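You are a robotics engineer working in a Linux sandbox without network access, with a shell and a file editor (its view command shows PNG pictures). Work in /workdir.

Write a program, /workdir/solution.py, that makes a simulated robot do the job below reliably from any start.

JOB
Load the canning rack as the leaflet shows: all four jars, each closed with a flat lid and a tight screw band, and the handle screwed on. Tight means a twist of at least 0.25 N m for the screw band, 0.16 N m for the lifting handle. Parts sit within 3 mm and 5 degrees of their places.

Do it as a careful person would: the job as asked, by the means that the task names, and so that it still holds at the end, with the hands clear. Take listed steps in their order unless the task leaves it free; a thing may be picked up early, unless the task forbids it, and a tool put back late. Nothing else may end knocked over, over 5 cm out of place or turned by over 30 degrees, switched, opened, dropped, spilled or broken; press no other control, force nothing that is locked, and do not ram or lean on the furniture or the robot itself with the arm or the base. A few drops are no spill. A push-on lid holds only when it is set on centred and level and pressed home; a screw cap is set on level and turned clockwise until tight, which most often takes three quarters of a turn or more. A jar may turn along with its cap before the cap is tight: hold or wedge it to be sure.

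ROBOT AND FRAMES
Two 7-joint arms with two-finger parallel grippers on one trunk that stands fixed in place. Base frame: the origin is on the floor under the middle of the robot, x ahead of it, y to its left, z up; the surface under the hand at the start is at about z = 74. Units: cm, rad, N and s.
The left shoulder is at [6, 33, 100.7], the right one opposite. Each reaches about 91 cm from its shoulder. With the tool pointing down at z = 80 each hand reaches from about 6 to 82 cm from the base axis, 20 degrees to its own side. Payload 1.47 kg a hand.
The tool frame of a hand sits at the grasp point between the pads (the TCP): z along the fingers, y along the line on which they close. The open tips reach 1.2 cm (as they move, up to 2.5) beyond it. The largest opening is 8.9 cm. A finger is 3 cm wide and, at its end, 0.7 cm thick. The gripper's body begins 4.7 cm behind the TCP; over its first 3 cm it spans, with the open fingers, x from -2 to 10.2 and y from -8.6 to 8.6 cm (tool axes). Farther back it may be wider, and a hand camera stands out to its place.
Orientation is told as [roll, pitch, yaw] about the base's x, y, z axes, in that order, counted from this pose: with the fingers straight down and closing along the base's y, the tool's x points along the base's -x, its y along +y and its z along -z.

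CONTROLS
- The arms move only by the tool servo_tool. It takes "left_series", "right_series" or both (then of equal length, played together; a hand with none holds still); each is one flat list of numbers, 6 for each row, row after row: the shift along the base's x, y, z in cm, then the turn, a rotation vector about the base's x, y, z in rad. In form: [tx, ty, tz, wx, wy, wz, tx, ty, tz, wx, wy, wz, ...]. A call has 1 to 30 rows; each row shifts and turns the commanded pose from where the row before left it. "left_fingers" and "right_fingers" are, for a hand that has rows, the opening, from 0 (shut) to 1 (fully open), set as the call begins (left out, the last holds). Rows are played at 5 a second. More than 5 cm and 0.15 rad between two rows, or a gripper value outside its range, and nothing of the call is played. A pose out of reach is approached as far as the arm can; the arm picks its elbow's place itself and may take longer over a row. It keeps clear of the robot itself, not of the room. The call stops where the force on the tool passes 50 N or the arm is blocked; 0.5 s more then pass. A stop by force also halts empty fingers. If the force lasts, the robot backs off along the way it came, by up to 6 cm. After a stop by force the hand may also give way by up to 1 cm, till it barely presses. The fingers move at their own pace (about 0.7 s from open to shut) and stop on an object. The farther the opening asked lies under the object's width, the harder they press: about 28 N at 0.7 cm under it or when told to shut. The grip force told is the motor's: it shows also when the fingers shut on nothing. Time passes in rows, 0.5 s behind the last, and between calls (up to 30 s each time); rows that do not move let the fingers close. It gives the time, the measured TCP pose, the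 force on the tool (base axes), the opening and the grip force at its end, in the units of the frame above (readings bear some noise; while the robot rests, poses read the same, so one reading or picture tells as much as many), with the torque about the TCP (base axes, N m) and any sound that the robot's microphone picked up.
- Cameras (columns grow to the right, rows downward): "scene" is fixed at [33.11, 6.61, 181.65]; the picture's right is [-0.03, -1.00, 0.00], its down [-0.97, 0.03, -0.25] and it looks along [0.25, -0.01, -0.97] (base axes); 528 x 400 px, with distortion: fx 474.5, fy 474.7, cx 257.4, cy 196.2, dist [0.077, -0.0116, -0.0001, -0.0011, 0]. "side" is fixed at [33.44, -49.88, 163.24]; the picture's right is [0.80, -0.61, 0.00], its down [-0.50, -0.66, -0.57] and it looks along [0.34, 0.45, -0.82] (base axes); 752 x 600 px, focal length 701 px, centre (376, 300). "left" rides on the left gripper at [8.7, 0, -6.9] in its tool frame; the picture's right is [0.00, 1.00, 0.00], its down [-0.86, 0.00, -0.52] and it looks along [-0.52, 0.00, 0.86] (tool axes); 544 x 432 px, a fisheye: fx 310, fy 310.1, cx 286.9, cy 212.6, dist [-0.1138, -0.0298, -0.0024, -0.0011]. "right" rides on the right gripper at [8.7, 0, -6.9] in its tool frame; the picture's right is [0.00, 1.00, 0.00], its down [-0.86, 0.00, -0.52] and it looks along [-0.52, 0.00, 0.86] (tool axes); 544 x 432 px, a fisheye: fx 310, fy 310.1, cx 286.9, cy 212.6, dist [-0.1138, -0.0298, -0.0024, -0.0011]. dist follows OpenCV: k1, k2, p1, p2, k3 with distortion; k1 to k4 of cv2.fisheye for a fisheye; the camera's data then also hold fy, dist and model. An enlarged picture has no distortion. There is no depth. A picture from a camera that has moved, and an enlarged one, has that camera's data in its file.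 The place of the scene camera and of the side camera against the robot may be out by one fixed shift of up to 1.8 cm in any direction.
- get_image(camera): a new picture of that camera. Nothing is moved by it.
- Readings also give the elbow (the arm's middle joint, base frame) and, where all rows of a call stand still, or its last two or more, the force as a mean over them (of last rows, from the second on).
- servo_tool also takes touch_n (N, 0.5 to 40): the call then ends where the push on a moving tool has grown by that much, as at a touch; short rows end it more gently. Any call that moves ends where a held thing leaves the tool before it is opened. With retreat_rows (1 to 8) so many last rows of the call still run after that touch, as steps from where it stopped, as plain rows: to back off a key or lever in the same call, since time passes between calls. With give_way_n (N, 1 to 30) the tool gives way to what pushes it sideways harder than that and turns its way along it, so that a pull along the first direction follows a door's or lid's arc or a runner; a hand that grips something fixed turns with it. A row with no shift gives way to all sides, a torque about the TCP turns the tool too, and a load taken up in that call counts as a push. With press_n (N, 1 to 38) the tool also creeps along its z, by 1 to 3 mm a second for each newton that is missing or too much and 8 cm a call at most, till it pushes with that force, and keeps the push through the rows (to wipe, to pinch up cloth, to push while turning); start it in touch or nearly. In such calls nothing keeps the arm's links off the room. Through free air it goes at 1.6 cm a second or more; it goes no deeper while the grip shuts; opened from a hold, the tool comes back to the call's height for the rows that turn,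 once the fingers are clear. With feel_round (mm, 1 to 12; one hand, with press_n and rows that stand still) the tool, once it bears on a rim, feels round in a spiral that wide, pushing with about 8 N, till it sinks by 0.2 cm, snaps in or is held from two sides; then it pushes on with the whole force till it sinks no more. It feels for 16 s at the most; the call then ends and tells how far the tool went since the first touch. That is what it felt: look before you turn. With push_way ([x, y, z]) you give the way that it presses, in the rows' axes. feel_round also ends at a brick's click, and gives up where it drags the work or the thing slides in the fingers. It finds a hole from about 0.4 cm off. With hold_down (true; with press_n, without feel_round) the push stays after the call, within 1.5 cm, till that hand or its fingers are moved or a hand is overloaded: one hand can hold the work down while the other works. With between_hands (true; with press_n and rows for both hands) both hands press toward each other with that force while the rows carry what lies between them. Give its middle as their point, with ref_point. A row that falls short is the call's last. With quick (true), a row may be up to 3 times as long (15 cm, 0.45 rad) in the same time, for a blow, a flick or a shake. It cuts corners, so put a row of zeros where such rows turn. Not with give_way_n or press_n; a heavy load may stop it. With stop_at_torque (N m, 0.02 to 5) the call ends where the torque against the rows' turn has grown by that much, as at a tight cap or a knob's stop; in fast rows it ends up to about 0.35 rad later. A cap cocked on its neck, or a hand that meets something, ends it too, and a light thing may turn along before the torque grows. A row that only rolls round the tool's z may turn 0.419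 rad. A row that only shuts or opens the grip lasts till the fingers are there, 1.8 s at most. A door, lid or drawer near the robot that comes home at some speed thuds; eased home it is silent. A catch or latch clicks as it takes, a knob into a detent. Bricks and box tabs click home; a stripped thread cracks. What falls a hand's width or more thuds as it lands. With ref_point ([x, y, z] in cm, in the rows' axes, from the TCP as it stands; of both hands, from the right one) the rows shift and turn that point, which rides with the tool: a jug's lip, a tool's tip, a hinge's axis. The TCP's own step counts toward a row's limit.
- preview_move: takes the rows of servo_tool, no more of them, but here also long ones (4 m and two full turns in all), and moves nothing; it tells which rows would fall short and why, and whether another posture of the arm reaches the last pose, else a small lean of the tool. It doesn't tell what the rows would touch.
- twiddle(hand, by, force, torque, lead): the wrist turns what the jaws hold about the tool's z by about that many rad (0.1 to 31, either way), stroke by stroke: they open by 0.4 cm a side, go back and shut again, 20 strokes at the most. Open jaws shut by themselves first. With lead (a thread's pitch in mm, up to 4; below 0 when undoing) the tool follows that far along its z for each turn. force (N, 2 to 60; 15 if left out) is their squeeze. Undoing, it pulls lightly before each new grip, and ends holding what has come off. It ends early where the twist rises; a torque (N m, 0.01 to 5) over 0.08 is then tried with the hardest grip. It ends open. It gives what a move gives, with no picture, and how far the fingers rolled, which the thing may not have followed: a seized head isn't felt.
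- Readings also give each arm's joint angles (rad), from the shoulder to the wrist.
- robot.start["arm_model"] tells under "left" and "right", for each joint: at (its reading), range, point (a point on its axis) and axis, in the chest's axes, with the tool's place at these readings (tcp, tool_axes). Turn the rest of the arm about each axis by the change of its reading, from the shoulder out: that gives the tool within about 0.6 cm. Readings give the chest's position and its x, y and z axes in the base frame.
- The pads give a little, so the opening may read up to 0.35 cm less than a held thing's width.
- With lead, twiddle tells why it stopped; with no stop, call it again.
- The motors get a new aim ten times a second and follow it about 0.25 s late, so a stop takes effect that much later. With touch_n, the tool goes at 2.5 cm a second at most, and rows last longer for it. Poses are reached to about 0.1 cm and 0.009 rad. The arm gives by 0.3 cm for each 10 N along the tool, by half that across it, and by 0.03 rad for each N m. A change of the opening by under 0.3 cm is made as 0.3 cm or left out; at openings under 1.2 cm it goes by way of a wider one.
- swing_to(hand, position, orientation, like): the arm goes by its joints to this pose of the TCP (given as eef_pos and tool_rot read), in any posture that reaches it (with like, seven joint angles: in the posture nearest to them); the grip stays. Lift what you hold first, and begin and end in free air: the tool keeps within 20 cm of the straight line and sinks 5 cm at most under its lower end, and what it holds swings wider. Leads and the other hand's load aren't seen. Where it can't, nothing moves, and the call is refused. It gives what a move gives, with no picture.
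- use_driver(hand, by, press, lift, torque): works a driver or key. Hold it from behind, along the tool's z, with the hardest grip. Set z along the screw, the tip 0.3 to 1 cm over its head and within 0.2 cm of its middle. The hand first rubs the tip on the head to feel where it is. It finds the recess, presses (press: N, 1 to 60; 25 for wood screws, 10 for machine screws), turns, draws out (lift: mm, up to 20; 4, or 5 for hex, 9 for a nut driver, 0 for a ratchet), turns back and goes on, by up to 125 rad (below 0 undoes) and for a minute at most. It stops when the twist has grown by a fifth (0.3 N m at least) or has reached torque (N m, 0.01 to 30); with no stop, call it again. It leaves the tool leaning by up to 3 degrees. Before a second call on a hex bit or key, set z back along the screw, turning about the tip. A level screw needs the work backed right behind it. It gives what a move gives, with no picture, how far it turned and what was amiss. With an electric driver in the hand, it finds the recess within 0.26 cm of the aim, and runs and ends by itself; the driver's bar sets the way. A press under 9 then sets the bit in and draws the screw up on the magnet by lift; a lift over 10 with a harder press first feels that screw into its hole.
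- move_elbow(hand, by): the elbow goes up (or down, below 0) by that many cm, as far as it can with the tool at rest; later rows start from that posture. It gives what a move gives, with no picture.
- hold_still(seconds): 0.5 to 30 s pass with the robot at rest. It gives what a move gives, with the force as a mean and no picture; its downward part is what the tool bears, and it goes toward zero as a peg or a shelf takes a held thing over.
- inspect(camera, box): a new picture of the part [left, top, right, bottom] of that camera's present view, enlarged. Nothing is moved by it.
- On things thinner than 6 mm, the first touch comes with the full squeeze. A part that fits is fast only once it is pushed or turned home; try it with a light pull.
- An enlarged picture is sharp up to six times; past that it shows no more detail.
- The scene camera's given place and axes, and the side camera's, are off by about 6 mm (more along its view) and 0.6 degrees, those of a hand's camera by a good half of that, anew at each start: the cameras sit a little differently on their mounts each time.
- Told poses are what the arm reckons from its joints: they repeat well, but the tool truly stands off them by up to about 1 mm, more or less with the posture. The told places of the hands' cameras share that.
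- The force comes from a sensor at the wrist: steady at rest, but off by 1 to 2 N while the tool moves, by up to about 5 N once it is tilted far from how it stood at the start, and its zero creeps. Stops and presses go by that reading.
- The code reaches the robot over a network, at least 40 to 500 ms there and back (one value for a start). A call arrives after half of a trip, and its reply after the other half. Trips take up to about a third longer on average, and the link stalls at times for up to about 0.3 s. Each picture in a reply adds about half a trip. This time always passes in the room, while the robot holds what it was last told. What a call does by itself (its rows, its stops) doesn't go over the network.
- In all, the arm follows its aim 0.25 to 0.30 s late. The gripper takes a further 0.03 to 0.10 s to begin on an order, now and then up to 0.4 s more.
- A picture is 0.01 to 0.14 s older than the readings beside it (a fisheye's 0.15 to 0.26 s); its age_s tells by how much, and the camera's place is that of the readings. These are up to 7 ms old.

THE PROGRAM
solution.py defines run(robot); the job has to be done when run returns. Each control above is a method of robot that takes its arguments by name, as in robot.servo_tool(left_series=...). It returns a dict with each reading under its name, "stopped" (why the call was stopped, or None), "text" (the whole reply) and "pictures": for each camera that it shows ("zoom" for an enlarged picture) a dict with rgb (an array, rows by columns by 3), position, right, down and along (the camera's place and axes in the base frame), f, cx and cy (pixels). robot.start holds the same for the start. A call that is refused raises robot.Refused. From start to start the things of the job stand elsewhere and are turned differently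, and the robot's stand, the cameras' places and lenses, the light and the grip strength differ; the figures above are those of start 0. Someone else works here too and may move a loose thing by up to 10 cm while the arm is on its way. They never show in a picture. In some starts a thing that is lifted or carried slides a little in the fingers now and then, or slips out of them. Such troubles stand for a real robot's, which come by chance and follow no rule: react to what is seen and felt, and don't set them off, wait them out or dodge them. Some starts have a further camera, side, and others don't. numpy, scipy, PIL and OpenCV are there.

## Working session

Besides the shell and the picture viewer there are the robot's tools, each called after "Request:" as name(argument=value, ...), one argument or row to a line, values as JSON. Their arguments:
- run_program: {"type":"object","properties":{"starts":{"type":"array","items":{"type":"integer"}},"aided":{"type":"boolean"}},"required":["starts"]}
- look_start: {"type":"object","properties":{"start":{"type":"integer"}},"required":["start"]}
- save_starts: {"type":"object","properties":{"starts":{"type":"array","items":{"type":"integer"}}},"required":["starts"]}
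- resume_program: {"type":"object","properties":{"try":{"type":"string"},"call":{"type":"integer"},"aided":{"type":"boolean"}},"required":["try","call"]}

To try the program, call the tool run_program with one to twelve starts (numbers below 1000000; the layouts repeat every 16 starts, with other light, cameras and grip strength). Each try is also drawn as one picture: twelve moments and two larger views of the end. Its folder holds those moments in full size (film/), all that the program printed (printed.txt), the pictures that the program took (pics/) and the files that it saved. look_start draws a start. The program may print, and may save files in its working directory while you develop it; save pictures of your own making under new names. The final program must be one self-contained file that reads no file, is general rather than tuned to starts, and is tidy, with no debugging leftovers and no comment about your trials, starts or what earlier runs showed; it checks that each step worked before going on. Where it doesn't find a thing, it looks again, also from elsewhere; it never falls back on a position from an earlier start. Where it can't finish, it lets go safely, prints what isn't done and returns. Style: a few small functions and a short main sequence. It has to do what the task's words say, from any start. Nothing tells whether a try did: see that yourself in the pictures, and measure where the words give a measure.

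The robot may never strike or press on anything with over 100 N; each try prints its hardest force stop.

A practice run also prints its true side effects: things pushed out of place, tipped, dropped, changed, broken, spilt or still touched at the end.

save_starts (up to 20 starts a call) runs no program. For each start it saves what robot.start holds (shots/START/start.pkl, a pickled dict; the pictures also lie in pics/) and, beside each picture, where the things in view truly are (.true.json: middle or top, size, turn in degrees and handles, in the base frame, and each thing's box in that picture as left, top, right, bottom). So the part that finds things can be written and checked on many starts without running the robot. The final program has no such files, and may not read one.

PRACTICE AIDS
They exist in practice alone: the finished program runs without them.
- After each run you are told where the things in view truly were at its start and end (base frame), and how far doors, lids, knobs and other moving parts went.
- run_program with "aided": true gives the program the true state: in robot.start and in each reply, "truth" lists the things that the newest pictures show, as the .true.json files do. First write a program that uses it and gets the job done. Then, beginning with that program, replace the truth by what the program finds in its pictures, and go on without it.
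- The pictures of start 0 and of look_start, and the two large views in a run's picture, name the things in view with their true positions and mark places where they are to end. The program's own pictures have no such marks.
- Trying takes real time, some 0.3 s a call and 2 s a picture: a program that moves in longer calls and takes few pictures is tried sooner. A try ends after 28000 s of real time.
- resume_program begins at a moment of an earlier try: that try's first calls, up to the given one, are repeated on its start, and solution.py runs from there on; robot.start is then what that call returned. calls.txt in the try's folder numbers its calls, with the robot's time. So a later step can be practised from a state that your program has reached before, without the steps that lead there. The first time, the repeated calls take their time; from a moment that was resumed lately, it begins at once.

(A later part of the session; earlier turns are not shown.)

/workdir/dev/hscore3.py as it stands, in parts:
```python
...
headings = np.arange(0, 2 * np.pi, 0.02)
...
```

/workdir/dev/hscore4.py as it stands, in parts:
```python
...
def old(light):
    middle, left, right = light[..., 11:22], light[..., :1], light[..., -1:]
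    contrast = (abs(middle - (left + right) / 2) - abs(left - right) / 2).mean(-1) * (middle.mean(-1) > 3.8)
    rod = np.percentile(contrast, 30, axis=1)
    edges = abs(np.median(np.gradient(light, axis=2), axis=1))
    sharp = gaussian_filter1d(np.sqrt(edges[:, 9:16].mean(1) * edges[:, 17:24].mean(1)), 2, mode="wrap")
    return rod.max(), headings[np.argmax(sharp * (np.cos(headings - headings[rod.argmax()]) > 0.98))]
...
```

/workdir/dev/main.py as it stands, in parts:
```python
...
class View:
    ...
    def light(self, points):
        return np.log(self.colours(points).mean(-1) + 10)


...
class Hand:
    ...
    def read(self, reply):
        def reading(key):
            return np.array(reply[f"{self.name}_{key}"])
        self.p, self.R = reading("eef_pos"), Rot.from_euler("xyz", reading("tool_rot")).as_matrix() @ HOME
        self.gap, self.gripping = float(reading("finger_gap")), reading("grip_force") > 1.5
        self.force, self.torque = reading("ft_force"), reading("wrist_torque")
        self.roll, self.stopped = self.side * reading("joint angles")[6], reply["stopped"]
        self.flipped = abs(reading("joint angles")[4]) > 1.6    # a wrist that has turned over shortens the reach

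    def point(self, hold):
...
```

```bash
cd /workdir && sed -n 660,1000p dev/main.py; cat dev/hscore5.py
```

```text
        if hand.close_on(base[2] + part.height + 3.6, p, R, part.shut, short) and hand.holds(part.width):
            return True
        hand.let_go(part.width)
        return False

    def pick(self, hand, part, base, lean):
        """Take a loose part, or correct its place in the list; returns its underside in the tool frame, or None."""
        heading = self.heading_for(hand, part, base, lean)
        view = self.look_down(hand, base, part.wide, heading, lean)
        seen = self.find(view, part, base)
        self.loose[part] = [p for p in self.loose[part] if p is not base]
        if seen is None:
            return None
        if apart(seen, base) < 2.5:
            if part is LID and upside_down(view, seen):
                raise Trouble("a flat lid lies upside down")
            fallen = part is LID and self.in_the_open(seen) and (seen[2] < PEGS - 1 or self.misses % 2 == 1)
            if fallen:
                seen, heading = at(seen, TABLE), clear_heading(view, seen, self.rack, hand.outward(seen))
            if self.grip(hand, part, seen, heading, lean, short=1.1 * fallen):
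                self.misses = 0
                return hand.R.T @ (seen - hand.p) * [1, 0, 1]
            self.misses += 1
        self.loose[part].append(seen)
        return None

    def carry(self, hand, part, hold, goal, R):
        """Bring the held part's underside to the goal, as low as the jars on the way allow."""
        start = hand.point(hold)
        clear = len(self.jars()) + (part is JAR) == 4 and all(line_distance(p, start, goal) > 7.5 for p in self.jars())
        z = max(TABLE + 3.7 if clear else JAR_TOP + 1.6, goal[2], start[2] + 1)
        lift = hand.p + (z - start[2]) * UP
        arrived = hand.move((lift, hand.R), (at(goal, z) - R @ hold, R), (goal - R @ hold, R), step=3.0)
        return arrived and hand.holds(part.width)

    def set_down(self, hand, part, hold, lean, taker):
        """Put the held part on a free place from which the taker can fetch it."""
        spot = self.free_spot(hand.p, hand, taker, reach=60 if hand.flipped else 74)
        self.carry(hand, part, hold, spot + 1.5 * UP, attitude(hand.outward(spot), lean))
        if hand.holds(part.width):
            hand.lower(hand.point(hold)[2] - TABLE + 0.7)
        self.loose[part].append(at(hand.point(hold), TABLE))
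        hand.let_go(part.width)

    def seat(self, hand, part, cup, hold, lean):
        """Line the held part up with its place by sight and lower it; True if it went home."""
        heading, under = hand.outward(self.place_of(part, cup)), {LID: JAR, BAND: LID}.get(part)
        R, aside = attitude(heading, lean), -5.8 * way(heading) * bool(under)
        for _ in range(4):
            expected = self.place_of(part, cup)
            if not self.carry(hand, part, hold, at(expected, part.over) + aside, R):
                break
            view = hand.look()
            self.find_rack(view, 0.2)
            goal = self.find(view, under, self.place_of(under, cup)) if under else self.place_of(part, cup)
            if goal is None or apart(goal, expected) > 2:
                continue
            hold[:] = hand.R.T @ (held_place(view, part, hand.point(hold)) - hand.p)
            if not hand.move((at(goal, part.over) - R @ hold, R), step=2.0):
                break
            hand.lower(part.over - part.rest + 0.5)
            if hand.point(hold)[2] > part.rest + part.proud and part is not LID:
                hand.press([STILL] * 5, 6, feel_round=3)
            if hand.point(hold)[2] < part.rest + part.proud:
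                return True
        return False

    def centre_lid(self, cup):
        """Pinch a lid that lies askew on its jar, from two sides in turn, till it is on the middle."""
        hand = self.nearest_hand(self.place_of(LID, cup))
        for side in (1, -1) * 3:
            base = self.place_of(LID, cup)
            heading = hand.outward(base) + side * min(hand.swivel(LID, base), 0.8)
            self.travel(hand, at(base, self.floor), attitude(heading, LEAN), 8.0)
            if self.grip(hand, LID, base, heading):
                hand.let_go(LID.width)
            seen = self.find_on_rack(hand, LID, cup)
            if seen is None or apart(seen, self.place_of(LID, cup)) < 0.3:
                return seen
        raise Trouble("a flat lid lies askew on its jar")

    def place(self, hand, part, cup, hold, lean):
        """Put the held part on the rack and look at it there; True if it sits as it should."""
        if not self.seat(hand, part, cup, hold, lean) and hand.holds(part.width):
            self.set_down(hand, part, hold, lean, hand)
            self.find_rack(self.look_down(hand, self.place_of(part, cup), part.wide, lean=lean))
            return False
        hand.let_go(part.width)
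        seen = self.find_on_rack(hand, part, cup, lean=lean)
        if part is LID and seen is not None and apart(seen, self.place_of(part, cup)) > 0.3:
            seen = self.centre_lid(cup)
        if seen is not None and apart(seen, self.place_of(part, cup)) < 0.5:
            return True
        if seen is not None and part is not JAR:
            self.loose[part].append(seen)
        return False

    def install(self, part, cup):
        """Fetch one part, by way of the other hand if need be, and put it in its place."""
        views = self.outlooks()
        for _ in range(14):
            if len(self.jars()) < 4 or not self.loose[part]:
                self.loose[part] += [self.stand(part, views)] if part in LYING else self.search(part, views)
            goal = self.place_of(part, cup)
            base = min(self.loose[part], key=lambda p: apart(p, goal))
            able = [hand for hand in self.hands if hand.lean_for(part, base, goal)]
            hand = min(able, key=lambda h: max(apart(h.shoulder, base), apart(h.shoulder, goal)),
                       default=self.nearest_hand(base))
            lean = hand.lean_for(part, base, goal if able else base) or 0.95
            hold = self.pick(hand, part, base, lean)
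            if hold is not None and not able:
                self.set_down(hand, part, hold, lean, self.nearest_hand(goal))
            elif hold is not None and self.place(hand, part, cup, hold, lean):
                self.fitted[part].append(cup)
                return
        raise Trouble(f"a {part.name} could not be put in its place")

    # ---- the lying handle, and jars that have fallen

    def stand(self, part, views):
        """Find a further part and work on it till it stands in the open; returns where it stands."""
        places = []
        for _ in range(14):
            places = places or self.search(part, views)
            place = at(places.pop(0), TABLE)
            view = self.look_down(self.nearest_hand(place), place, 8.9, rise=4)
            standing = self.find(view, part, place) if self.in_the_open(place) else None
            if standing is not None and apart(standing, place) < 1:
                return standing
            fallen = self.fallen(view, part, place, 18)
            if fallen:
                places = [self.lift(part, *fallen[0])]
            elif standing is not None:
                places.insert(0, standing)
        raise Trouble(f"a {part.name} could not be stood up")

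    def lift(self, part, middle, heading):
        """Stand a lying part up, or first lay it in a better place; returns its new place."""
        hand, lying, from_rack = self.nearest_hand(middle), LYING[part], apart(middle, self.rack)
        middle = at(middle, TABLE + lying.axis + 2.1 * (from_rack < 11))
        grips = list(lying_grips(part, middle, heading, hand.outward(middle), (-1.5, 2.5, -2.5, 0.5)[self.misses % 4]))
        able = [hand.reaches(p, R) and hand.reaches(p + 10 * UP, R) for p, R, _ in grips]
        able[0] &= apart(middle + 10 * way(heading), self.rack) > 16 and from_rack > 16 and not self.misses
        if not any(able):
            raise Trouble(f"a {part.name} lies out of reach")
        p, R, width = grips[able.index(True)]
        self.make_room(hand)
        hand.swing(at(p - 3 * way(hand.outward(p)), TABLE + 22), R)
        hand.move((at(p, TABLE + 16), R), gap=width + 2.2)
        held = hand.close_on(p[2] + 6, p, R, 0.0, short=1.1) and hand.holds(width, slack=1.4)
        self.misses = 0 if held else self.misses + 1
        if held:
            if not (able[0] and hand.holds(width) and hand.p[2] < p[2] + 0.4):
                self.lay_across(hand, part, heading)
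            elif (spot := self.stand_up(hand, part, middle + lying.foot * way(heading))) is not None:
                return spot
        place = hand.p
        hand.let_go(width + 0.7)
        self.park(hand)
        return place

    def lay_across(self, hand, part, heading):
        """Lay the held part on a free place nearby, across the line to the shoulder."""
        p, R, spot = hand.p, hand.R, self.free_spot(hand.p, hand, hand, reach=57, berth=28)
        z = p[2] + (9 if part is JAR or line_distance(self.rack, p, spot) < 18 else 4)
        across = turn(UP, (hand.outward(spot) - heading) % np.pi - np.pi / 2) @ R
        if hand.move((at(p, z), R), (at(spot, z), across), (at(spot, p[2] + 1), across), step=3.0):
            hand.lower(5.0)

    def stand_up(self, hand, part, foot):
        """Turn the held part upright and leave it on a free place; returns that place, or None if it was lost."""
        spot = self.free_spot(hand.p, hand, self.nearest_hand(self.rack))
        hold, out = hand.R.T @ (foot + 0.1 * UP - hand.p), hand.outward(spot)
        ahead, upright = hand.outward(hand.p), attitude(out, np.pi / 2 - LEAN + 0.03)
        near = at(hand.shoulder + 50 * way(ahead), TABLE + 15)
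        hand.move((hand.p + 9 * UP, hand.R), (near, hand.R), (near, attitude(ahead + hand.roll / 2, -LEAN)),
                  (near, attitude(ahead, -LEAN)), *[(spot + z * UP - upright @ hold, upright) for z in (10, 2.5)],
                  step=3.0)
        if not hand.holds(LYING[part].width):
            return None
        hand.lower(4.0)
        hand.play([STILL], gap=part.width + 2.6)
        back = hand.p - 7 * way(out) + 2 * UP
        hand.move((back, upright), (at(back, TABLE + 20), attitude(out, LEAN)), step=2.0)
        return spot

    # ---- screwing

    def regrip(self, hand, part, cup, heading):
        """Grip a part on its thread; returns where it is, or None if the grip failed."""
        seen = self.find_on_rack(hand, part, cup, heading)
        return seen if seen is not None and self.grip(hand, part, at(seen, part.rest - 0.55), heading) else None

    def run_down(self, part, cup, turns, limit):
        """Screw a part on in strokes as long as the reach allows, by that many turns or till it resists."""
        hand, misses = self.nearest_hand(self.place_of(part, cup)), 0
        while turns > 0:
            base = self.place_of(part, cup)
            half = hand.swivel(part, base) * 0.8 ** misses
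            if self.regrip(hand, part, cup, hand.outward(base) + half) is None:
                misses += 1
                if misses > 4:
                    raise Trouble(f"the {part.name} could not be gripped on its thread")
                continue
            count, start = int(np.ceil(2 * half / 0.14)), hand.roll
            free = hand.press([STILL] * 2 + [[0, 0, 0, 0, 0, -2 * half / count]] * count, 9,
                              give_way_n=2, stop_at_torque=limit)
            # the zero of the torque wanders over a long stroke, so only an early stop counts
            turns = turns - abs(hand.roll - start) / (2 * np.pi) if free or abs(hand.roll - start) > 0.8 else 0
            hand.let_go(part.width)

    def twist(self, part, cup, aim, skew):
        """Twist a part home in small steps, up to the aim; returns the highest twist felt.

        A jar would spin in its cup, so it is tipped and pushed sideways, which wedges it, and set straight afterwards.
        That push points off the rack's middle by the skew, against the twist, so the rack does not creep round.
        """
        base, (tilt, push) = self.place_of(part, cup), WEDGE if part is BAND else (0.0, 0.0)
        wish = way(bearing(base - self.rack) + skew)
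        options = [option for hand in self.hands for option in hand.tipping(part, base, tilt, wish)]
        _, hand, heading, hinge = max(options, key=lambda option: option[0])
        toward, axis = np.cross(hinge, UP), turn(hinge, tilt) @ UP
        # the sensor's zero depends on the tool's attitude
        self.travel(hand, at(base, self.floor + 2), turn(hinge, tilt) @ attitude(heading, LEAN), part.wide)
        hand.play([STILL] * 3)
        force, torque, twists = hand.force, hand.torque, [0.0]
        if (seen := self.regrip(hand, part, cup, heading + 0.25)) is None:
            return 0.0
        pivot = at(seen, PLATE + 1.0) + 2.65 * toward
        hand.press([STILL] * 3 + [np.r_[0, 0, 0, hinge * tilt / 7]] * 7, 9, ref_point=(pivot - hand.p).tolist())
        while len(twists) <= 10 and max(twists) < aim and not hand.stopped:
            shift = np.clip(0.02 * (push + (hand.force - force) @ toward), -0.05, 0.08)
            hand.press([np.r_[shift * toward, -0.035 * axis]] * 2 + [STILL] * 2, 9)
            twists.append((hand.torque - torque) @ axis)
        hand.press([np.r_[0, 0, 0, -hinge * tilt / 6]] * 6 + [STILL] * 2, 5, ref_point=(pivot - hand.p).tolist())
        hand.let_go(part.width)
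        return max(twists)

    def tighten(self, part, cup, turns, tight):
        """Screw a part on till it bears more than the twist that counts as tight, and see that it sits straight."""
        felt = 0.0
        for margin, skew in zip(np.linspace(0.07, 0.02, 12), (0.9, 0.5, 1.2) * 4):
            if felt < 0.7 * tight:
                self.run_down(part, cup, turns, tight)
            felt = self.twist(part, cup, tight + 0.11, skew)
            if felt > tight + margin:
                seen = self.find_on_rack(min(self.hands, key=lambda hand: hand.parked), part, cup)
                if seen is not None and apart(seen, self.place_of(part, cup)) < 0.5:
                    return
        raise Trouble(f"the {part.name} did not end tight and straight")

    def withdraw(self, hand):
        """Set down whatever the hand still holds and take it away."""
        if hand.gripping:
            hand.lower(hand.p[2] - TABLE - 3)
            hand.let_go(hand.gap)
        self.park(hand)


def load_rack(job):
    job.survey()
    jars = np.mean(job.loose[JAR], axis=0)
    cups = sorted(range(4), key=lambda cup: -apart(job.place_of(JAR, cup), jars))
    for part in JAR, LID:
        for cup in cups:
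            job.install(part, cup)
    for cup in cups:
        job.install(BAND, cup)
        job.tighten(BAND, cup, turns=1.35, tight=0.25)
    job.floor = TABLE + 19
    job.install(HANDLE, 0)
    job.tighten(HANDLE, 0, turns=6, tight=0.16)


def run(robot):
    job = Job(robot)
    try:
        load_rack(job)
    except (Trouble, robot.Refused) as trouble:
        counts = {part.name: (1 if part is HANDLE else 4) - len(cups) for part, cups in job.fitted.items()}
        missing = ", ".join(f"{count} x {name}" for name, count in counts.items() if count)
        print(f"Not done: {trouble}. Not yet on the rack: {missing or 'nothing'}.")
    for hand in job.hands:
        try:
            job.withdraw(hand)
        except robot.Refused as refusal:
            print(f"The {hand.name} hand could not be parked: {refusal}")
import sys; sys.path.insert(0,'dev')
from hscore4 import *
def comb(light,w=0.15):
    middle, left, right = light[..., 11:22], light[..., :1], light[..., -1:]
    contrast = (abs(middle - (left + right) / 2) - abs(left - right) / 2).mean(-1)
    edges = abs(np.median(np.gradient(light, axis=2), axis=1))
    sharp = gaussian_filter1d(np.sqrt(edges[:, 9:16].mean(1) * edges[:, 17:24].mean(1)), 2, mode="wrap")
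    rod = (sharp + w * np.percentile(contrast, 30, axis=1)) * (np.percentile(middle.mean(-1), 30, axis=1) > 3.8)
    return rod.max(), headings[np.argmax(sharp * (np.cos(headings - headings[rod.argmax()]) > 0.98))]
rows=[]
for r in R:
    if r[4]<0.42: continue
    s,h=comb(np.float32(r[5])); e=None if r[6] is None else abs((h-r[6]+np.pi)%(2*np.pi)-np.pi)
    rows.append((r[2],r[0],r[1],r[3][:2].round(1),round(r[4],2),round(float(s),3),round(float(old(np.float32(r[5]))[0]),2),e if e is None else round(e,2)))
c=[x for x in rows if x[0]=='close']
print('true low / wrong'); [print(x) for x in c if x[7] is not None and (x[5]<0.05 or x[7]>0.12)]
print('false high'); [print(x) for x in c if x[7] is None and x[5]>0.028]
for kind in 'hand','fixed':
    c=[x for x in rows if x[0]==kind and x[4]>0.48]
    for th in (0.03,0.035,0.04): print(kind,th,'true pass',sum(x[7] is not None and x[5]>th for x in c),'old',sum(x[7] is not None and x[6]>.1 for x in c),'of',sum(x[7] is not None for x in c),'false pass',sum(x[7] is None and x[5]>th for x in c),'old',sum(x[7] is None and x[6]>.1 for x in c))
```

```bash
cd /workdir && cat dev/hscore3.py; echo ------; cat dev/hscore4.py; ls -la /tmp/hc.pkl
```

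```text
import sys,pickle,glob,json,cv2,numpy as np
sys.path.insert(0,'dev')
from main import *
from multiprocessing import Pool
headings = np.arange(0, 2 * np.pi, 0.02)
fan = np.multiply.outer(np.exp(1j * headings), np.linspace(2.6, 8.4, 20)[:, None] + 1j * np.linspace(-1.6, 1.6, 33))
strips = np.stack([fan.real, fan.imag, 0 * fan.real], -1).reshape(len(fan), -1, 3)
def cands(view,c,centre,half):
    grid = level_grid(at(centre, TABLE + 1.6), half, 0.15)
    dark = np.clip((75 - view.colours(grid).max(-1)) / 30, 0, 1)
    blobs = cv2.GaussianBlur(ring_mean(dark, 0, 1.7, 0.15) - 2 * ring_mean(dark, 2.5, 3.2, 0.15),(0,0),1.5)
    out=[]
    for knob in peaks(blobs, grid, 21, 0.40):
        if not (knob[0]>20 and abs(knob[1])<64 and knob[0]<100): continue
        b=map_coordinates(blobs,((knob-grid[0,0])[:2]/0.15)[:,None],order=1)[0]
        out.append((knob,b,np.float16(view.light(knob + strips).reshape(fan.shape)),bearing(c-knob) if 4<apart(c,knob)<7.3 else None))
    return out
def one(f):
    try: L=pickle.load(open(f,'rb'))
    except Exception: return []
    out=[];k=0;seen=0
    for q in L:
        hs=[t for t in q.get('truth') or [] if t['name']=='lifting handle' and 60<t['tilt']<120]
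        if not hs: continue
        c=np.array(hs[0]['centre']); hand=q['cam'] in('left','right')
        if hand and q['position'][2]<105.5: continue
        if not hand and q['n']<200:
            k+=1
            if k>1 or not f.startswith(('runs/061','runs/047','runs/044')): continue
        seen+=1
        if seen>8: break
        q=dict(q,rgb=cv2.imdecode(q['rgb'],1)); v=View(q,q['mount'][0] if q['mount'] else STILL)
        close=hand and q['position'][2]<109
        out+=[(f.split('/')[1],q['n'],'close' if close else 'hand' if hand else 'fixed',*x) for x in cands(v,c,q['position'] if close else MIDDLE,18 if close else 62)]
    return out
if __name__=='__main__':
    fs=[f for f in sorted(glob.glob('runs/0[3-6]*/log.pkl')) if 'start97' not in f]
    with Pool(2) as p: R=sum(p.map(one,fs),[])
    pickle.dump(R,open('/tmp/hc.pkl','wb'))
    import collections; print(collections.Counter((r[2],r[6] is not None) for r in R))
------
import pickle,numpy as np
from scipy.ndimage import gaussian_filter1d
np.set_printoptions(precision=3,suppress=True,linewidth=200)
R=pickle.load(open('/tmp/hc.pkl','rb')); headings = np.arange(0, 2 * np.pi, 0.02)
def old(light):
    middle, left, right = light[..., 11:22], light[..., :1], light[..., -1:]
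    contrast = (abs(middle - (left + right) / 2) - abs(left - right) / 2).mean(-1) * (middle.mean(-1) > 3.8)
    rod = np.percentile(contrast, 30, axis=1)
    edges = abs(np.median(np.gradient(light, axis=2), axis=1))
    sharp = gaussian_filter1d(np.sqrt(edges[:, 9:16].mean(1) * edges[:, 17:24].mean(1)), 2, mode="wrap")
    return rod.max(), headings[np.argmax(sharp * (np.cos(headings - headings[rod.argmax()]) > 0.98))]
def sharp_(light,bright=3.8,k=0):
    edges = abs(np.median(np.gradient(light, axis=2), axis=1))
    s=np.sqrt(edges[:, 9:16].mean(1) * edges[:, 17:24].mean(1))-k*(edges[:,:7].mean(1)+edges[:,-7:].mean(1))/2
    s*=np.percentile(light[...,11:22].mean(-1),20,axis=1)>bright
    return gaussian_filter1d(s, 2, mode="wrap")
def new(light,**k):
    s=sharp_(light,**k); return s.max(),headings[s.argmax()]
def both(light):
    middle, left, right = light[..., 11:22], light[..., :1], light[..., -1:]
    contrast = (abs(middle - (left + right) / 2) - abs(left - right) / 2).mean(-1) * (middle.mean(-1) > 3.8)
    rod = np.percentile(contrast, 30, axis=1)
    s=sharp_(light)+0.15*gaussian_filter1d(rod,2,mode='wrap'); return s.max(),headings[s.argmax()]
if __name__=='__main__':
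  for name,f in (('old',old),('sharp',new),('sharp-k',lambda l:new(l,k=1)),('both',both)):
    for kind in 'close','hand','fixed':
        T=[];F=[];E=[]
        for r in R:
            if r[2]!=kind or r[4]<0.48: continue
            s,h=f(np.float32(r[5]))
            if r[6] is None: F.append(s)
            else: T.append(s); E.append(abs((h-r[6]+np.pi)%(2*np.pi)-np.pi))
        T,E=np.array(T),np.array(E)
        print(name,kind,'true',len(T),'wrong heading',(E>0.25).sum(),'err',np.percentile(E[E<.25],[50,95]),'low',np.sort(T[E<.25])[:8],'| false',len(F),np.percentile(F,[50,75,90,100]) if F else '')
-rw-r--r-- 1 agent agent 500806222 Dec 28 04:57 /tmp/hc.pkl
```

```bash
cd /workdir && cat > dev/hscore6.py <<'E'
import sys; sys.path.insert(0,'dev')
from hscore4 import *
def parts(light):
    middle, left, right = light[..., 11:22], light[..., :1], light[..., -1:]
    contrast = (abs(middle - (left + right) / 2) - abs(left - right) / 2).mean(-1)
    bright = np.percentile(middle.mean(-1), 30, axis=1) > 3.8
    rod = np.percentile(contrast, 30, axis=1) * bright
    edges = abs(np.median(np.gradient(light, axis=2), axis=1))
    sharp = gaussian_filter1d(np.sqrt(edges[:, 9:16].mean(1) * edges[:, 17:24].mean(1)), 2, mode="wrap")*bright
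    return rod, sharp
P=[(r[2],r[0],r[1],r[6],*parts(np.float32(r[5])),old(np.float32(r[5]))) for r in R if r[4]>0.48]
def err(h,t): return abs((h-t+np.pi)%(2*np.pi)-np.pi)
for kind in 'close','hand','fixed':
    c=[x for x in P if x[0]==kind]
    print(kind,'true',sum(x[3] is not None for x in c),'false',sum(x[3] is None for x in c),
      'old ok',sum(x[3] is not None and x[6][0]>.1 and err(x[6][1],x[3])<.25 for x in c),'old wrong',sum(x[3] is not None and x[6][0]>.1 and err(x[6][1],x[3])>.25 for x in c),'old false',sum(x[3] is None and x[6][0]>.1 for x in c))
    for k in 0,2,2.5,3:
      for mode in 'fallback','max':
        ok=wrong=false=0
        for _,run,n,t,rod,sharp,_o in c:
            s=(rod if rod.max()>.1 else k*sharp) if mode=='fallback' else np.maximum(rod,k*sharp)
            if s.max()>.1:
                h=headings[np.argmax(sharp*(np.cos(headings-headings[s.argmax()])>.98))]
                if t is None: false+=1
                elif err(h,t)<.25: ok+=1
                else: wrong+=1
            elif t is not None and kind=='close' and k==2.5 and mode=='max': print('   miss',run,n,round(rod.max(),3),round(sharp.max(),3))
        print('  ',k,mode,'ok',ok,'wrong',wrong,'false',false)
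E
python3 dev/hscore6.py
```

```text
close true 155 false 129 old ok 138 old wrong 1 old false 3
   0 fallback ok 139 wrong 3 false 8
   0 max ok 139 wrong 3 false 8
   2 fallback ok 150 wrong 3 false 10
   2 max ok 152 wrong 1 false 10
   2.5 fallback ok 151 wrong 3 false 13
   miss 044_start84 369 0.019 0.037
   2.5 max ok 154 wrong 0 false 13
   3 fallback ok 151 wrong 4 false 17
   3 max ok 154 wrong 1 false 17
hand true 41 false 142 old ok 25 old wrong 5 old false 15
   0 fallback ok 25 wrong 5 false 26
   0 max ok 25 wrong 5 false 26
   2 fallback ok 25 wrong 5 false 27
   2 max ok 25 wrong 5 false 27
   2.5 fallback ok 25 wrong 6 false 28
   2.5 max ok 25 wrong 6 false 28
   3 fallback ok 25 wrong 7 false 32
   3 max ok 25 wrong 7 false 32
fixed true 125 false 217 old ok 92 old wrong 25 old false 36
   0 fallback ok 92 wrong 27 false 45
   0 max ok 92 wrong 27 false 45
   2 fallback ok 93 wrong 27 false 49
   2 max ok 93 wrong 27 false 49
   2.5 fallback ok 94 wrong 27 false 52
   2.5 max ok 94 wrong 27 false 52
   3 fallback ok 94 wrong 28 false 56
   3 max ok 94 wrong 28 false 56
```

```bash
cd /workdir && cat > dev/hscore7.py <<'E'
import sys; sys.path.insert(0,'dev')
from hscore4 import *
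def parts(light):
    middle, left, right = light[..., 11:22], light[..., :1], light[..., -1:]
    bright = middle.mean(-1) > 3.8
    contrast = (abs(middle - (left + right) / 2) - abs(left - right) / 2).mean(-1)
    rod = np.percentile(contrast*bright, 30, axis=1)
    edges = abs(np.median(np.gradient(light, axis=2), axis=1))
    sharp = gaussian_filter1d(np.sqrt(edges[:, 9:16].mean(1) * edges[:, 17:24].mean(1)), 2, mode="wrap")
    return rod, sharp, bright.mean(1)
P=[(r[2],r[0],r[1],r[6],*parts(np.float32(r[5])),r[3]) for r in R if r[4]>0.48]
def err(h,t): return abs((h-t+np.pi)%(2*np.pi)-np.pi)
for kind in 'close','hand','fixed':
    c=[x for x in P if x[0]==kind]
    print(kind,'true',sum(x[3] is not None for x in c),'false',sum(x[3] is None for x in c))
    for k in 0,2,2.5:
      for b in 0.7,0.85,0.99:
        ok=wrong=false=0
        for _,run,n,t,rod,sharp,br,knob in c:
            s=np.maximum(rod,k*sharp*(br>b))
            if s.max()>.1:
                h=headings[np.argmax(sharp*(np.cos(headings-headings[s.argmax()])>.98))]
                if t is None:
                    false+=1
                    if kind=='close' and k==2.5 and b==0.99: print('   false',run,n,knob.round(1),round(rod.max(),3),round(sharp[s.argmax()],3))
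                elif err(h,t)<.25: ok+=1
                else: wrong+=1
            elif t is not None and kind=='close' and k==2.5 and b==0.99: print('   miss',run,n,round(rod.max(),3),round(sharp.max(),3))
        print('  ',k,b,'ok',ok,'wrong',wrong,'false',false)
E
python3 dev/hscore7.py
```

```text
close true 155 false 129
   0 0.7 ok 138 wrong 1 false 3
   0 0.85 ok 138 wrong 1 false 3
   0 0.99 ok 138 wrong 1 false 3
   2 0.7 ok 153 wrong 0 false 5
   2 0.85 ok 153 wrong 0 false 5
   2 0.99 ok 153 wrong 0 false 4
   2.5 0.7 ok 154 wrong 0 false 8
   2.5 0.85 ok 154 wrong 0 false 7
   false 033_start73 422 [54.  -7.4 75.6] 0.142 0.012
   false 033_start73 440 [54.  -7.4 75.6] 0.125 0.011
   false 038_start11 207 [21.3  3.7 75.6] 0.004 0.044
   miss 044_start84 369 0.019 0.063
   false 047_start101 445 [ 53.7 -25.8  75.6] 0.002 0.049
   false 047_start117 365 [ 53.  -25.6  75.6] 0.004 0.058
   false 061_start137 359 [76.3 -9.7 75.6] 0.188 0.013
   2.5 0.99 ok 154 wrong 0 false 6
hand true 41 false 142
   0 0.7 ok 25 wrong 5 false 15
   0 0.85 ok 25 wrong 5 false 15
   0 0.99 ok 25 wrong 5 false 15
   2 0.7 ok 25 wrong 5 false 16
   2 0.85 ok 25 wrong 5 false 15
   2 0.99 ok 25 wrong 5 false 15
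   2.5 0.7 ok 26 wrong 5 false 17
   2.5 0.85 ok 26 wrong 5 false 16
   2.5 0.99 ok 26 wrong 5 false 15
fixed true 125 false 217
   0 0.7 ok 92 wrong 25 false 36
   0 0.85 ok 92 wrong 25 false 36
   0 0.99 ok 92 wrong 25 false 36
   2 0.7 ok 93 wrong 26 false 41
   2 0.85 ok 93 wrong 25 false 38
   2 0.99 ok 93 wrong 25 false 37
   2.5 0.7 ok 94 wrong 26 false 44
   2.5 0.85 ok 94 wrong 26 false 41
   2.5 0.99 ok 94 wrong 25 false 39
```

```bash
cd /workdir && python3 - <<'E'
s=open('dev/main.py').read()
old='''        contrast = (abs(middle - (left + right) / 2) - abs(left - right) / 2).mean(-1) * (middle.mean(-1) > 3.8)
        rod = np.percentile(contrast, 30, axis=1)
        edges = abs(np.median(np.gradient(light, axis=2), axis=1))
        sharp = gaussian_filter1d(np.sqrt(edges[:, 9:16].mean(1) * edges[:, 17:24].mean(1)), 2, mode="wrap")
'''
new='''        bright = middle.mean(-1) > 3.8
        contrast = (abs(middle - (left + right) / 2) - abs(left - right) / 2).mean(-1) * bright
        edges = abs(np.median(np.gradient(light, axis=2), axis=1))
        sharp = gaussian_filter1d(np.sqrt(edges[:, 9:16].mean(1) * edges[:, 17:24].mean(1)), 2, mode="wrap")
        rod = np.maximum(np.percentile(contrast, 30, axis=1), 2 * sharp * bright.all(1))
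'''
assert old in s; s=s.replace(old,new)
old='''        self.roll, self.stopped = self.side * reading("joint angles")[6], reply["stopped"]
        self.flipped = abs(reading("joint angles")[4]) > 1.6    # a wrist that has turned over shortens the reach
'''
new='''        joints = reading("joint angles")
        self.roll, self.stopped = self.side * joints[6], reply["stopped"]
        self.flipped = abs(joints[0]) > 2.0 or abs(joints[4]) > 1.6    # an arm that has turned over has less reach
'''
assert old in s; s=s.replace(old,new)
open('dev/main.py','w').write(s)
E
awk 'length>120' dev/main.py; cat dev/main.py dev/wrap.py > solution.py; python3 -c "import ast;ast.parse(open('solution.py').read())"
```

```text
(no output)
```

Request:
run_program(
  starts=[136,104,137,223],
  aided=true,
)

```text
start 136: the program ran to its end; ended at 987 s after 479 calls; force stops 0; side effects: none; picture: runs/062_start136/film.png
truly, at the start (base frame, cm): canning rack middle [69.6, -6.1, 75.4], turned -82.0 degrees; canning jar middle [65.8, 10.8, 77.3], turned 148.0 degrees; flat lid middle [52.5, -2.7, 76.2], turned -92.0 degrees; canning jar middle [56.1, 23.0, 77.3], turned -11.0 degrees; flat lid middle [52.2, -10.7, 76.2], turned -92.0 degrees; canning jar middle [86.2, 20.6, 77.3], turned -97.0 degrees; flat lid middle [51.9, -18.7, 76.2], turned -92.0 degrees; canning jar middle [76.0, 18.3, 77.3], turned -29.0 degrees; flat lid middle [51.6, -26.7, 76.2], turned -92.0 degrees; screw band middle [76.4, -23.5, 74.7], turned 144.0 degrees; screw band middle [87.1, -41.2, 74.7], turned 59.0 degrees; screw band middle [42.6, -8.0, 74.7], turned 75.0 degrees; screw band middle [59.0, -35.3, 74.7], turned 86.0 degrees; lifting handle middle [67.7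, -27.8, 75.7], turned -104.0 degrees; lid stand middle [52.0, -14.7, 75.0], turned -92.0 degrees
truly, at the end (base frame, cm): canning rack middle [69.9, -5.9, 75.4], turned -88.0 degrees; canning jar middle [65.4, -10.9, 78.2], turned 83.0 degrees; flat lid middle [74.9, -10.3, 81.5], turned 138.0 degrees; canning jar middle [65.0, -1.5, 78.2], turned -73.0 degrees; flat lid middle [65.5, -10.8, 81.5], turned -151.0 degrees; canning jar middle [74.4, -1.0, 78.2], turned -139.0 degrees; flat lid middle [65.0, -1.4, 81.5], turned -140.0 degrees; canning jar middle [74.9, -10.4, 78.2], turned -164.0 degrees; flat lid middle [74.4, -0.9, 81.5], turned -103.0 degrees; screw band middle [65.4, -10.9, 81.2], turned 10.0 degrees; screw band middle [74.4, -1.0, 81.2], turned -33.0 degrees; screw band middle [65.0, -1.5, 81.2], turned -70.0 degrees; screw band middle [74.9, -10.4, 81.2], turned -108.0 degrees; lifting handle middle [69.9, -5.9, 81.6], turned -163.0 degrees
DONE 476

start 104: the program ran to its end; ended at 1027 s after 471 calls; force stops 0; side effects: none; picture: runs/062_start104/film.png
truly, at the start (base frame, cm): canning rack middle [69.6, -6.1, 75.4], turned -82.0 degrees; canning jar middle [65.8, 10.8, 77.3], turned 148.0 degrees; flat lid middle [52.5, -2.7, 76.2], turned -92.0 degrees; canning jar middle [56.1, 23.0, 77.3], turned -11.0 degrees; flat lid middle [52.2, -10.7, 76.2], turned -92.0 degrees; canning jar middle [86.2, 20.6, 77.3], turned -97.0 degrees; flat lid middle [51.9, -18.7, 76.2], turned -92.0 degrees; canning jar middle [76.0, 18.3, 77.3], turned -29.0 degrees; flat lid middle [51.6, -26.7, 76.2], turned -92.0 degrees; screw band middle [76.4, -23.5, 74.7], turned 144.0 degrees; screw band middle [87.1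, -41.2, 74.7], turned 59.0 degrees; screw band middle [42.6, -8.0, 74.7], turned 75.0 degrees; screw band middle [59.0, -35.3, 74.7], turned 86.0 degrees; lifting handle middle [67.7, -27.8, 75.7], turned -104.0 degrees; lid stand middle [52.0, -14.7, 75.0], turned -92.0 degrees
truly, at the end (base frame, cm): canning rack middle [71.3, -5.8, 75.4], turned -91.0 degrees; canning jar middle [66.5, -10.4, 78.2], turned 80.0 degrees; flat lid middle [76.0, -10.7, 81.5], turned 118.0 degrees; canning jar middle [66.6, -1.1, 78.2], turned -76.0 degrees; flat lid middle [66.6, -10.4, 81.5], turned -150.0 degrees; canning jar middle [76.1, -1.2, 78.2], turned -140.0 degrees; flat lid middle [66.7, -1.0, 81.5], turned -143.0 degrees; canning jar middle [76.0, -10.6, 78.2], turned 176.0 degrees; flat lid middle [76.1, -1.1, 81.5], turned -103.0 degrees; screw band middle [66.5, -10.4, 81.2], turned 7.0 degrees; screw band middle [66.6, -1.1, 81.2], turned -46.0 degrees; screw band middle [76.1, -1.2, 81.2], turned -56.0 degrees; screw band middle [76.0, -10.6, 81.2], turned -127.0 degrees; lifting handle middle [71.3, -5.8, 81.6], turned -167.0 degrees
DONE 468

start 137: the program ran to its end; ended at 1241 s after 525 calls; force stops 0; side effects: none; picture: runs/062_start137/film.png
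truly, at the start (base frame, cm): canning rack middle [69.5, -3.9, 75.4], turned -173.0 degrees; canning jar middle [71.9, 32.4, 77.3], turned 129.0 degrees; flat lid middle [52.9, 10.0, 76.2], turned -90.0 degrees; canning jar middle [82.8, 23.0, 77.3], turned 154.0 degrees; flat lid middle [52.9, 2.0, 76.2], turned -90.0 degrees; canning jar middle [71.6, 20.7, 77.3], turned 118.0 degrees; flat lid middle [52.8, -6.0, 76.2], turned -90.0 degrees; canning jar middle [56.5, 26.9, 77.3], turned 93.0 degrees; flat lid middle [52.8, -14.0, 76.2], turned -90.0 degrees; screw band middle [38.2, -12.6, 74.7], turned -7.0 degrees; screw band middle [61.5, -48.0, 74.7], turned -166.0 degrees; screw band middle [89.3, -34.7, 74.7], turned -29.0 degrees; screw band middle [69.1, -36.2, 74.7], turned -32.0 degrees; lifting handle middle [78.6, -25.0, 75.7], turned -15.0 degrees; lid stand middle [52.9, -2.0, 75.0], turned -90.0 degrees
truly, at the end (base frame, cm): canning rack middle [69.8, -3.7, 75.4], turned -175.0 degrees; canning jar middle [74.1, 1.2, 78.2], turned 16.0 degrees; flat lid middle [74.1, 1.3, 81.5], turned -171.0 degrees; canning jar middle [75.0, -8.0, 78.2], turned 21.0 degrees; flat lid middle [64.8, 0.6, 81.5], turned -118.0 degrees; canning jar middle [65.6, -8.8, 78.2], turned 41.0 degrees; flat lid middle [65.6, -8.7, 81.5], turned -154.0 degrees; canning jar middle [64.8, 0.5, 78.2], turned 41.0 degrees; flat lid middle [75.0, -8.0, 81.5], turned 156.0 degrees; screw band middle [64.8, 0.5, 81.2], turned -109.0 degrees; screw band middle [74.1, 1.2, 81.2], turned 58.0 degrees; screw band middle [75.0, -8.0, 81.2], turned 144.0 degrees; screw band middle [65.6, -8.8, 81.2], turned -159.0 degrees; lifting handle middle [69.8, -3.7, 81.6], turned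 -175.0 degrees
DONE 522

start 223: the program ran to its end; ended at 1048 s after 560 calls; force stops 0; side effects: none; picture: runs/062_start223/film.png
truly, at the start (base frame, cm): canning rack middle [72.9, 7.9, 75.4], turned 98.0 degrees; canning jar middle [77.0, 36.7, 77.3], turned 71.0 degrees; flat lid middle [53.8, 27.5, 76.2], turned -84.0 degrees; canning jar middle [64.7, 25.3, 77.3], turned -90.0 degrees; flat lid middle [54.6, 19.5, 76.2], turned -84.0 degrees; canning jar middle [60.1, 40.0, 77.3], turned 85.0 degrees; flat lid middle [55.4, 11.5, 76.2], turned -84.0 degrees; canning jar middle [43.0, 22.9, 77.3], turned 108.0 degrees; flat lid middle [56.1, 3.6, 76.2], turned -84.0 degrees; screw band middle [40.6, 9.6, 74.7], turned 61.0 degrees; screw band middle [69.7, -33.0, 74.7], turned -35.0 degrees; screw band middle [60.5, -9.0, 74.7], turned -180.0 degrees; screw band middle [85.9, -21.3, 74.7], turned -18.0 degrees; lifting handle middle [46.3, -8.4, 75.7], turned -25.0 degrees; lid stand middle [55.0, 15.5, 75.0], turned -84.0 degrees
truly, at the end (base frame, cm): canning rack middle [75.1, 6.7, 75.4], turned 96.0 degrees; canning jar middle [79.2, 11.9, 78.2], turned -134.0 degrees; flat lid middle [69.9, 10.8, 81.5], turned -136.0 degrees; canning jar middle [80.3, 2.6, 78.2], turned -162.0 degrees; flat lid middle [79.1, 12.0, 81.5], turned 89.0 degrees; canning jar middle [69.9, 10.8, 78.2], turned 23.0 degrees; flat lid middle [71.0, 1.5, 81.5], turned -138.0 degrees; canning jar middle [70.9, 1.6, 78.2], turned 43.0 degrees; flat lid middle [80.4, 2.5, 81.5], turned -134.0 degrees; screw band middle [70.9, 1.6, 81.2], turned -81.0 degrees; screw band middle [69.9, 10.8, 81.2], turned -131.0 degrees; screw band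 middle [80.3, 2.6, 81.2], turned 40.0 degrees; screw band middle [79.2, 11.9, 81.2], turned 81.0 degrees; lifting handle middle [75.1, 6.7, 81.6], turned -88.0 degrees
DONE 557
```

```bash
cd /workdir && cp dev/main.py dev/main_063.py && cp dev/main.py solution.py && grep -n -i -E "truth|open\(|pickle|debug|start [0-9]" solution.py; cat dev/lastpics.py; cat dev/picrow.py; ls runs/048_* -d | head -3; ls runs/$(ls runs | grep ^048 | head -1)
```

```text
509:    def in_the_open(self, p):
584:        return [p for p in places if self.in_the_open(p)]
591:        return [rod for rod in lying_handles(view, centre, half) if self.in_the_open(rod[0])] if part is HANDLE else []
611:        if self.in_the_open(guess):
615:                                    if self.in_the_open(p) and all(apart(p, other) > 2.5 for other in others)]
678:            fallen = part is LID and self.in_the_open(seen) and (seen[2] < PEGS - 1 or self.misses % 2 == 1)
788:            standing = self.find(view, part, place) if self.in_the_open(place) else None
import sys,glob,cv2,numpy as np
T=[]
for d in sorted(glob.glob(f'runs/{sys.argv[1]}_*')):
    f=sorted(glob.glob(d+'/pics/*.png'),key=lambda f:int(f.split('/')[-1].split('_')[0]))[-1]
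    im=cv2.imread(f)[40:400,90:480]; cv2.putText(im,d[-3:],(5,22),0,.7,(0,255,255),2); T.append(im)
T+=[0*T[0]]*(-len(T)%4)
cv2.imwrite('v/last.png',np.vstack([np.hstack(T[i:i+4]) for i in range(0,len(T),4)]))
import sys,glob,cv2,numpy as np
T=[]
for spec in sys.argv[2:]:
    run,a,b=spec.split(':')
    fs=sorted(glob.glob(f'runs/{run}/pics/*.png'),key=lambda f:int(f.split('/')[-1].split('_')[0]))
    fs=[f for f in fs if not f.split('/')[-1].startswith('000')]
    for f in fs[int(a):int(b)]:
        im=cv2.resize(cv2.imread(f),(320,254),interpolation=cv2.INTER_AREA); cv2.putText(im,run[-3:]+' '+f.split('/')[-1][:-4],(5,18),0,.55,(0,255,255),2); T.append(im)
c=int(sys.argv[1]); T+=[0*T[0]]*(-len(T)%c)
cv2.imwrite('v/a.png',np.vstack([np.hstack(T[i:i+c]) for i in range(0,len(T),c)]))
runs/048_start208
runs/048_start209
runs/048_start210
calls.txt
film
film.png
pics
printed.txt
solution.py
```

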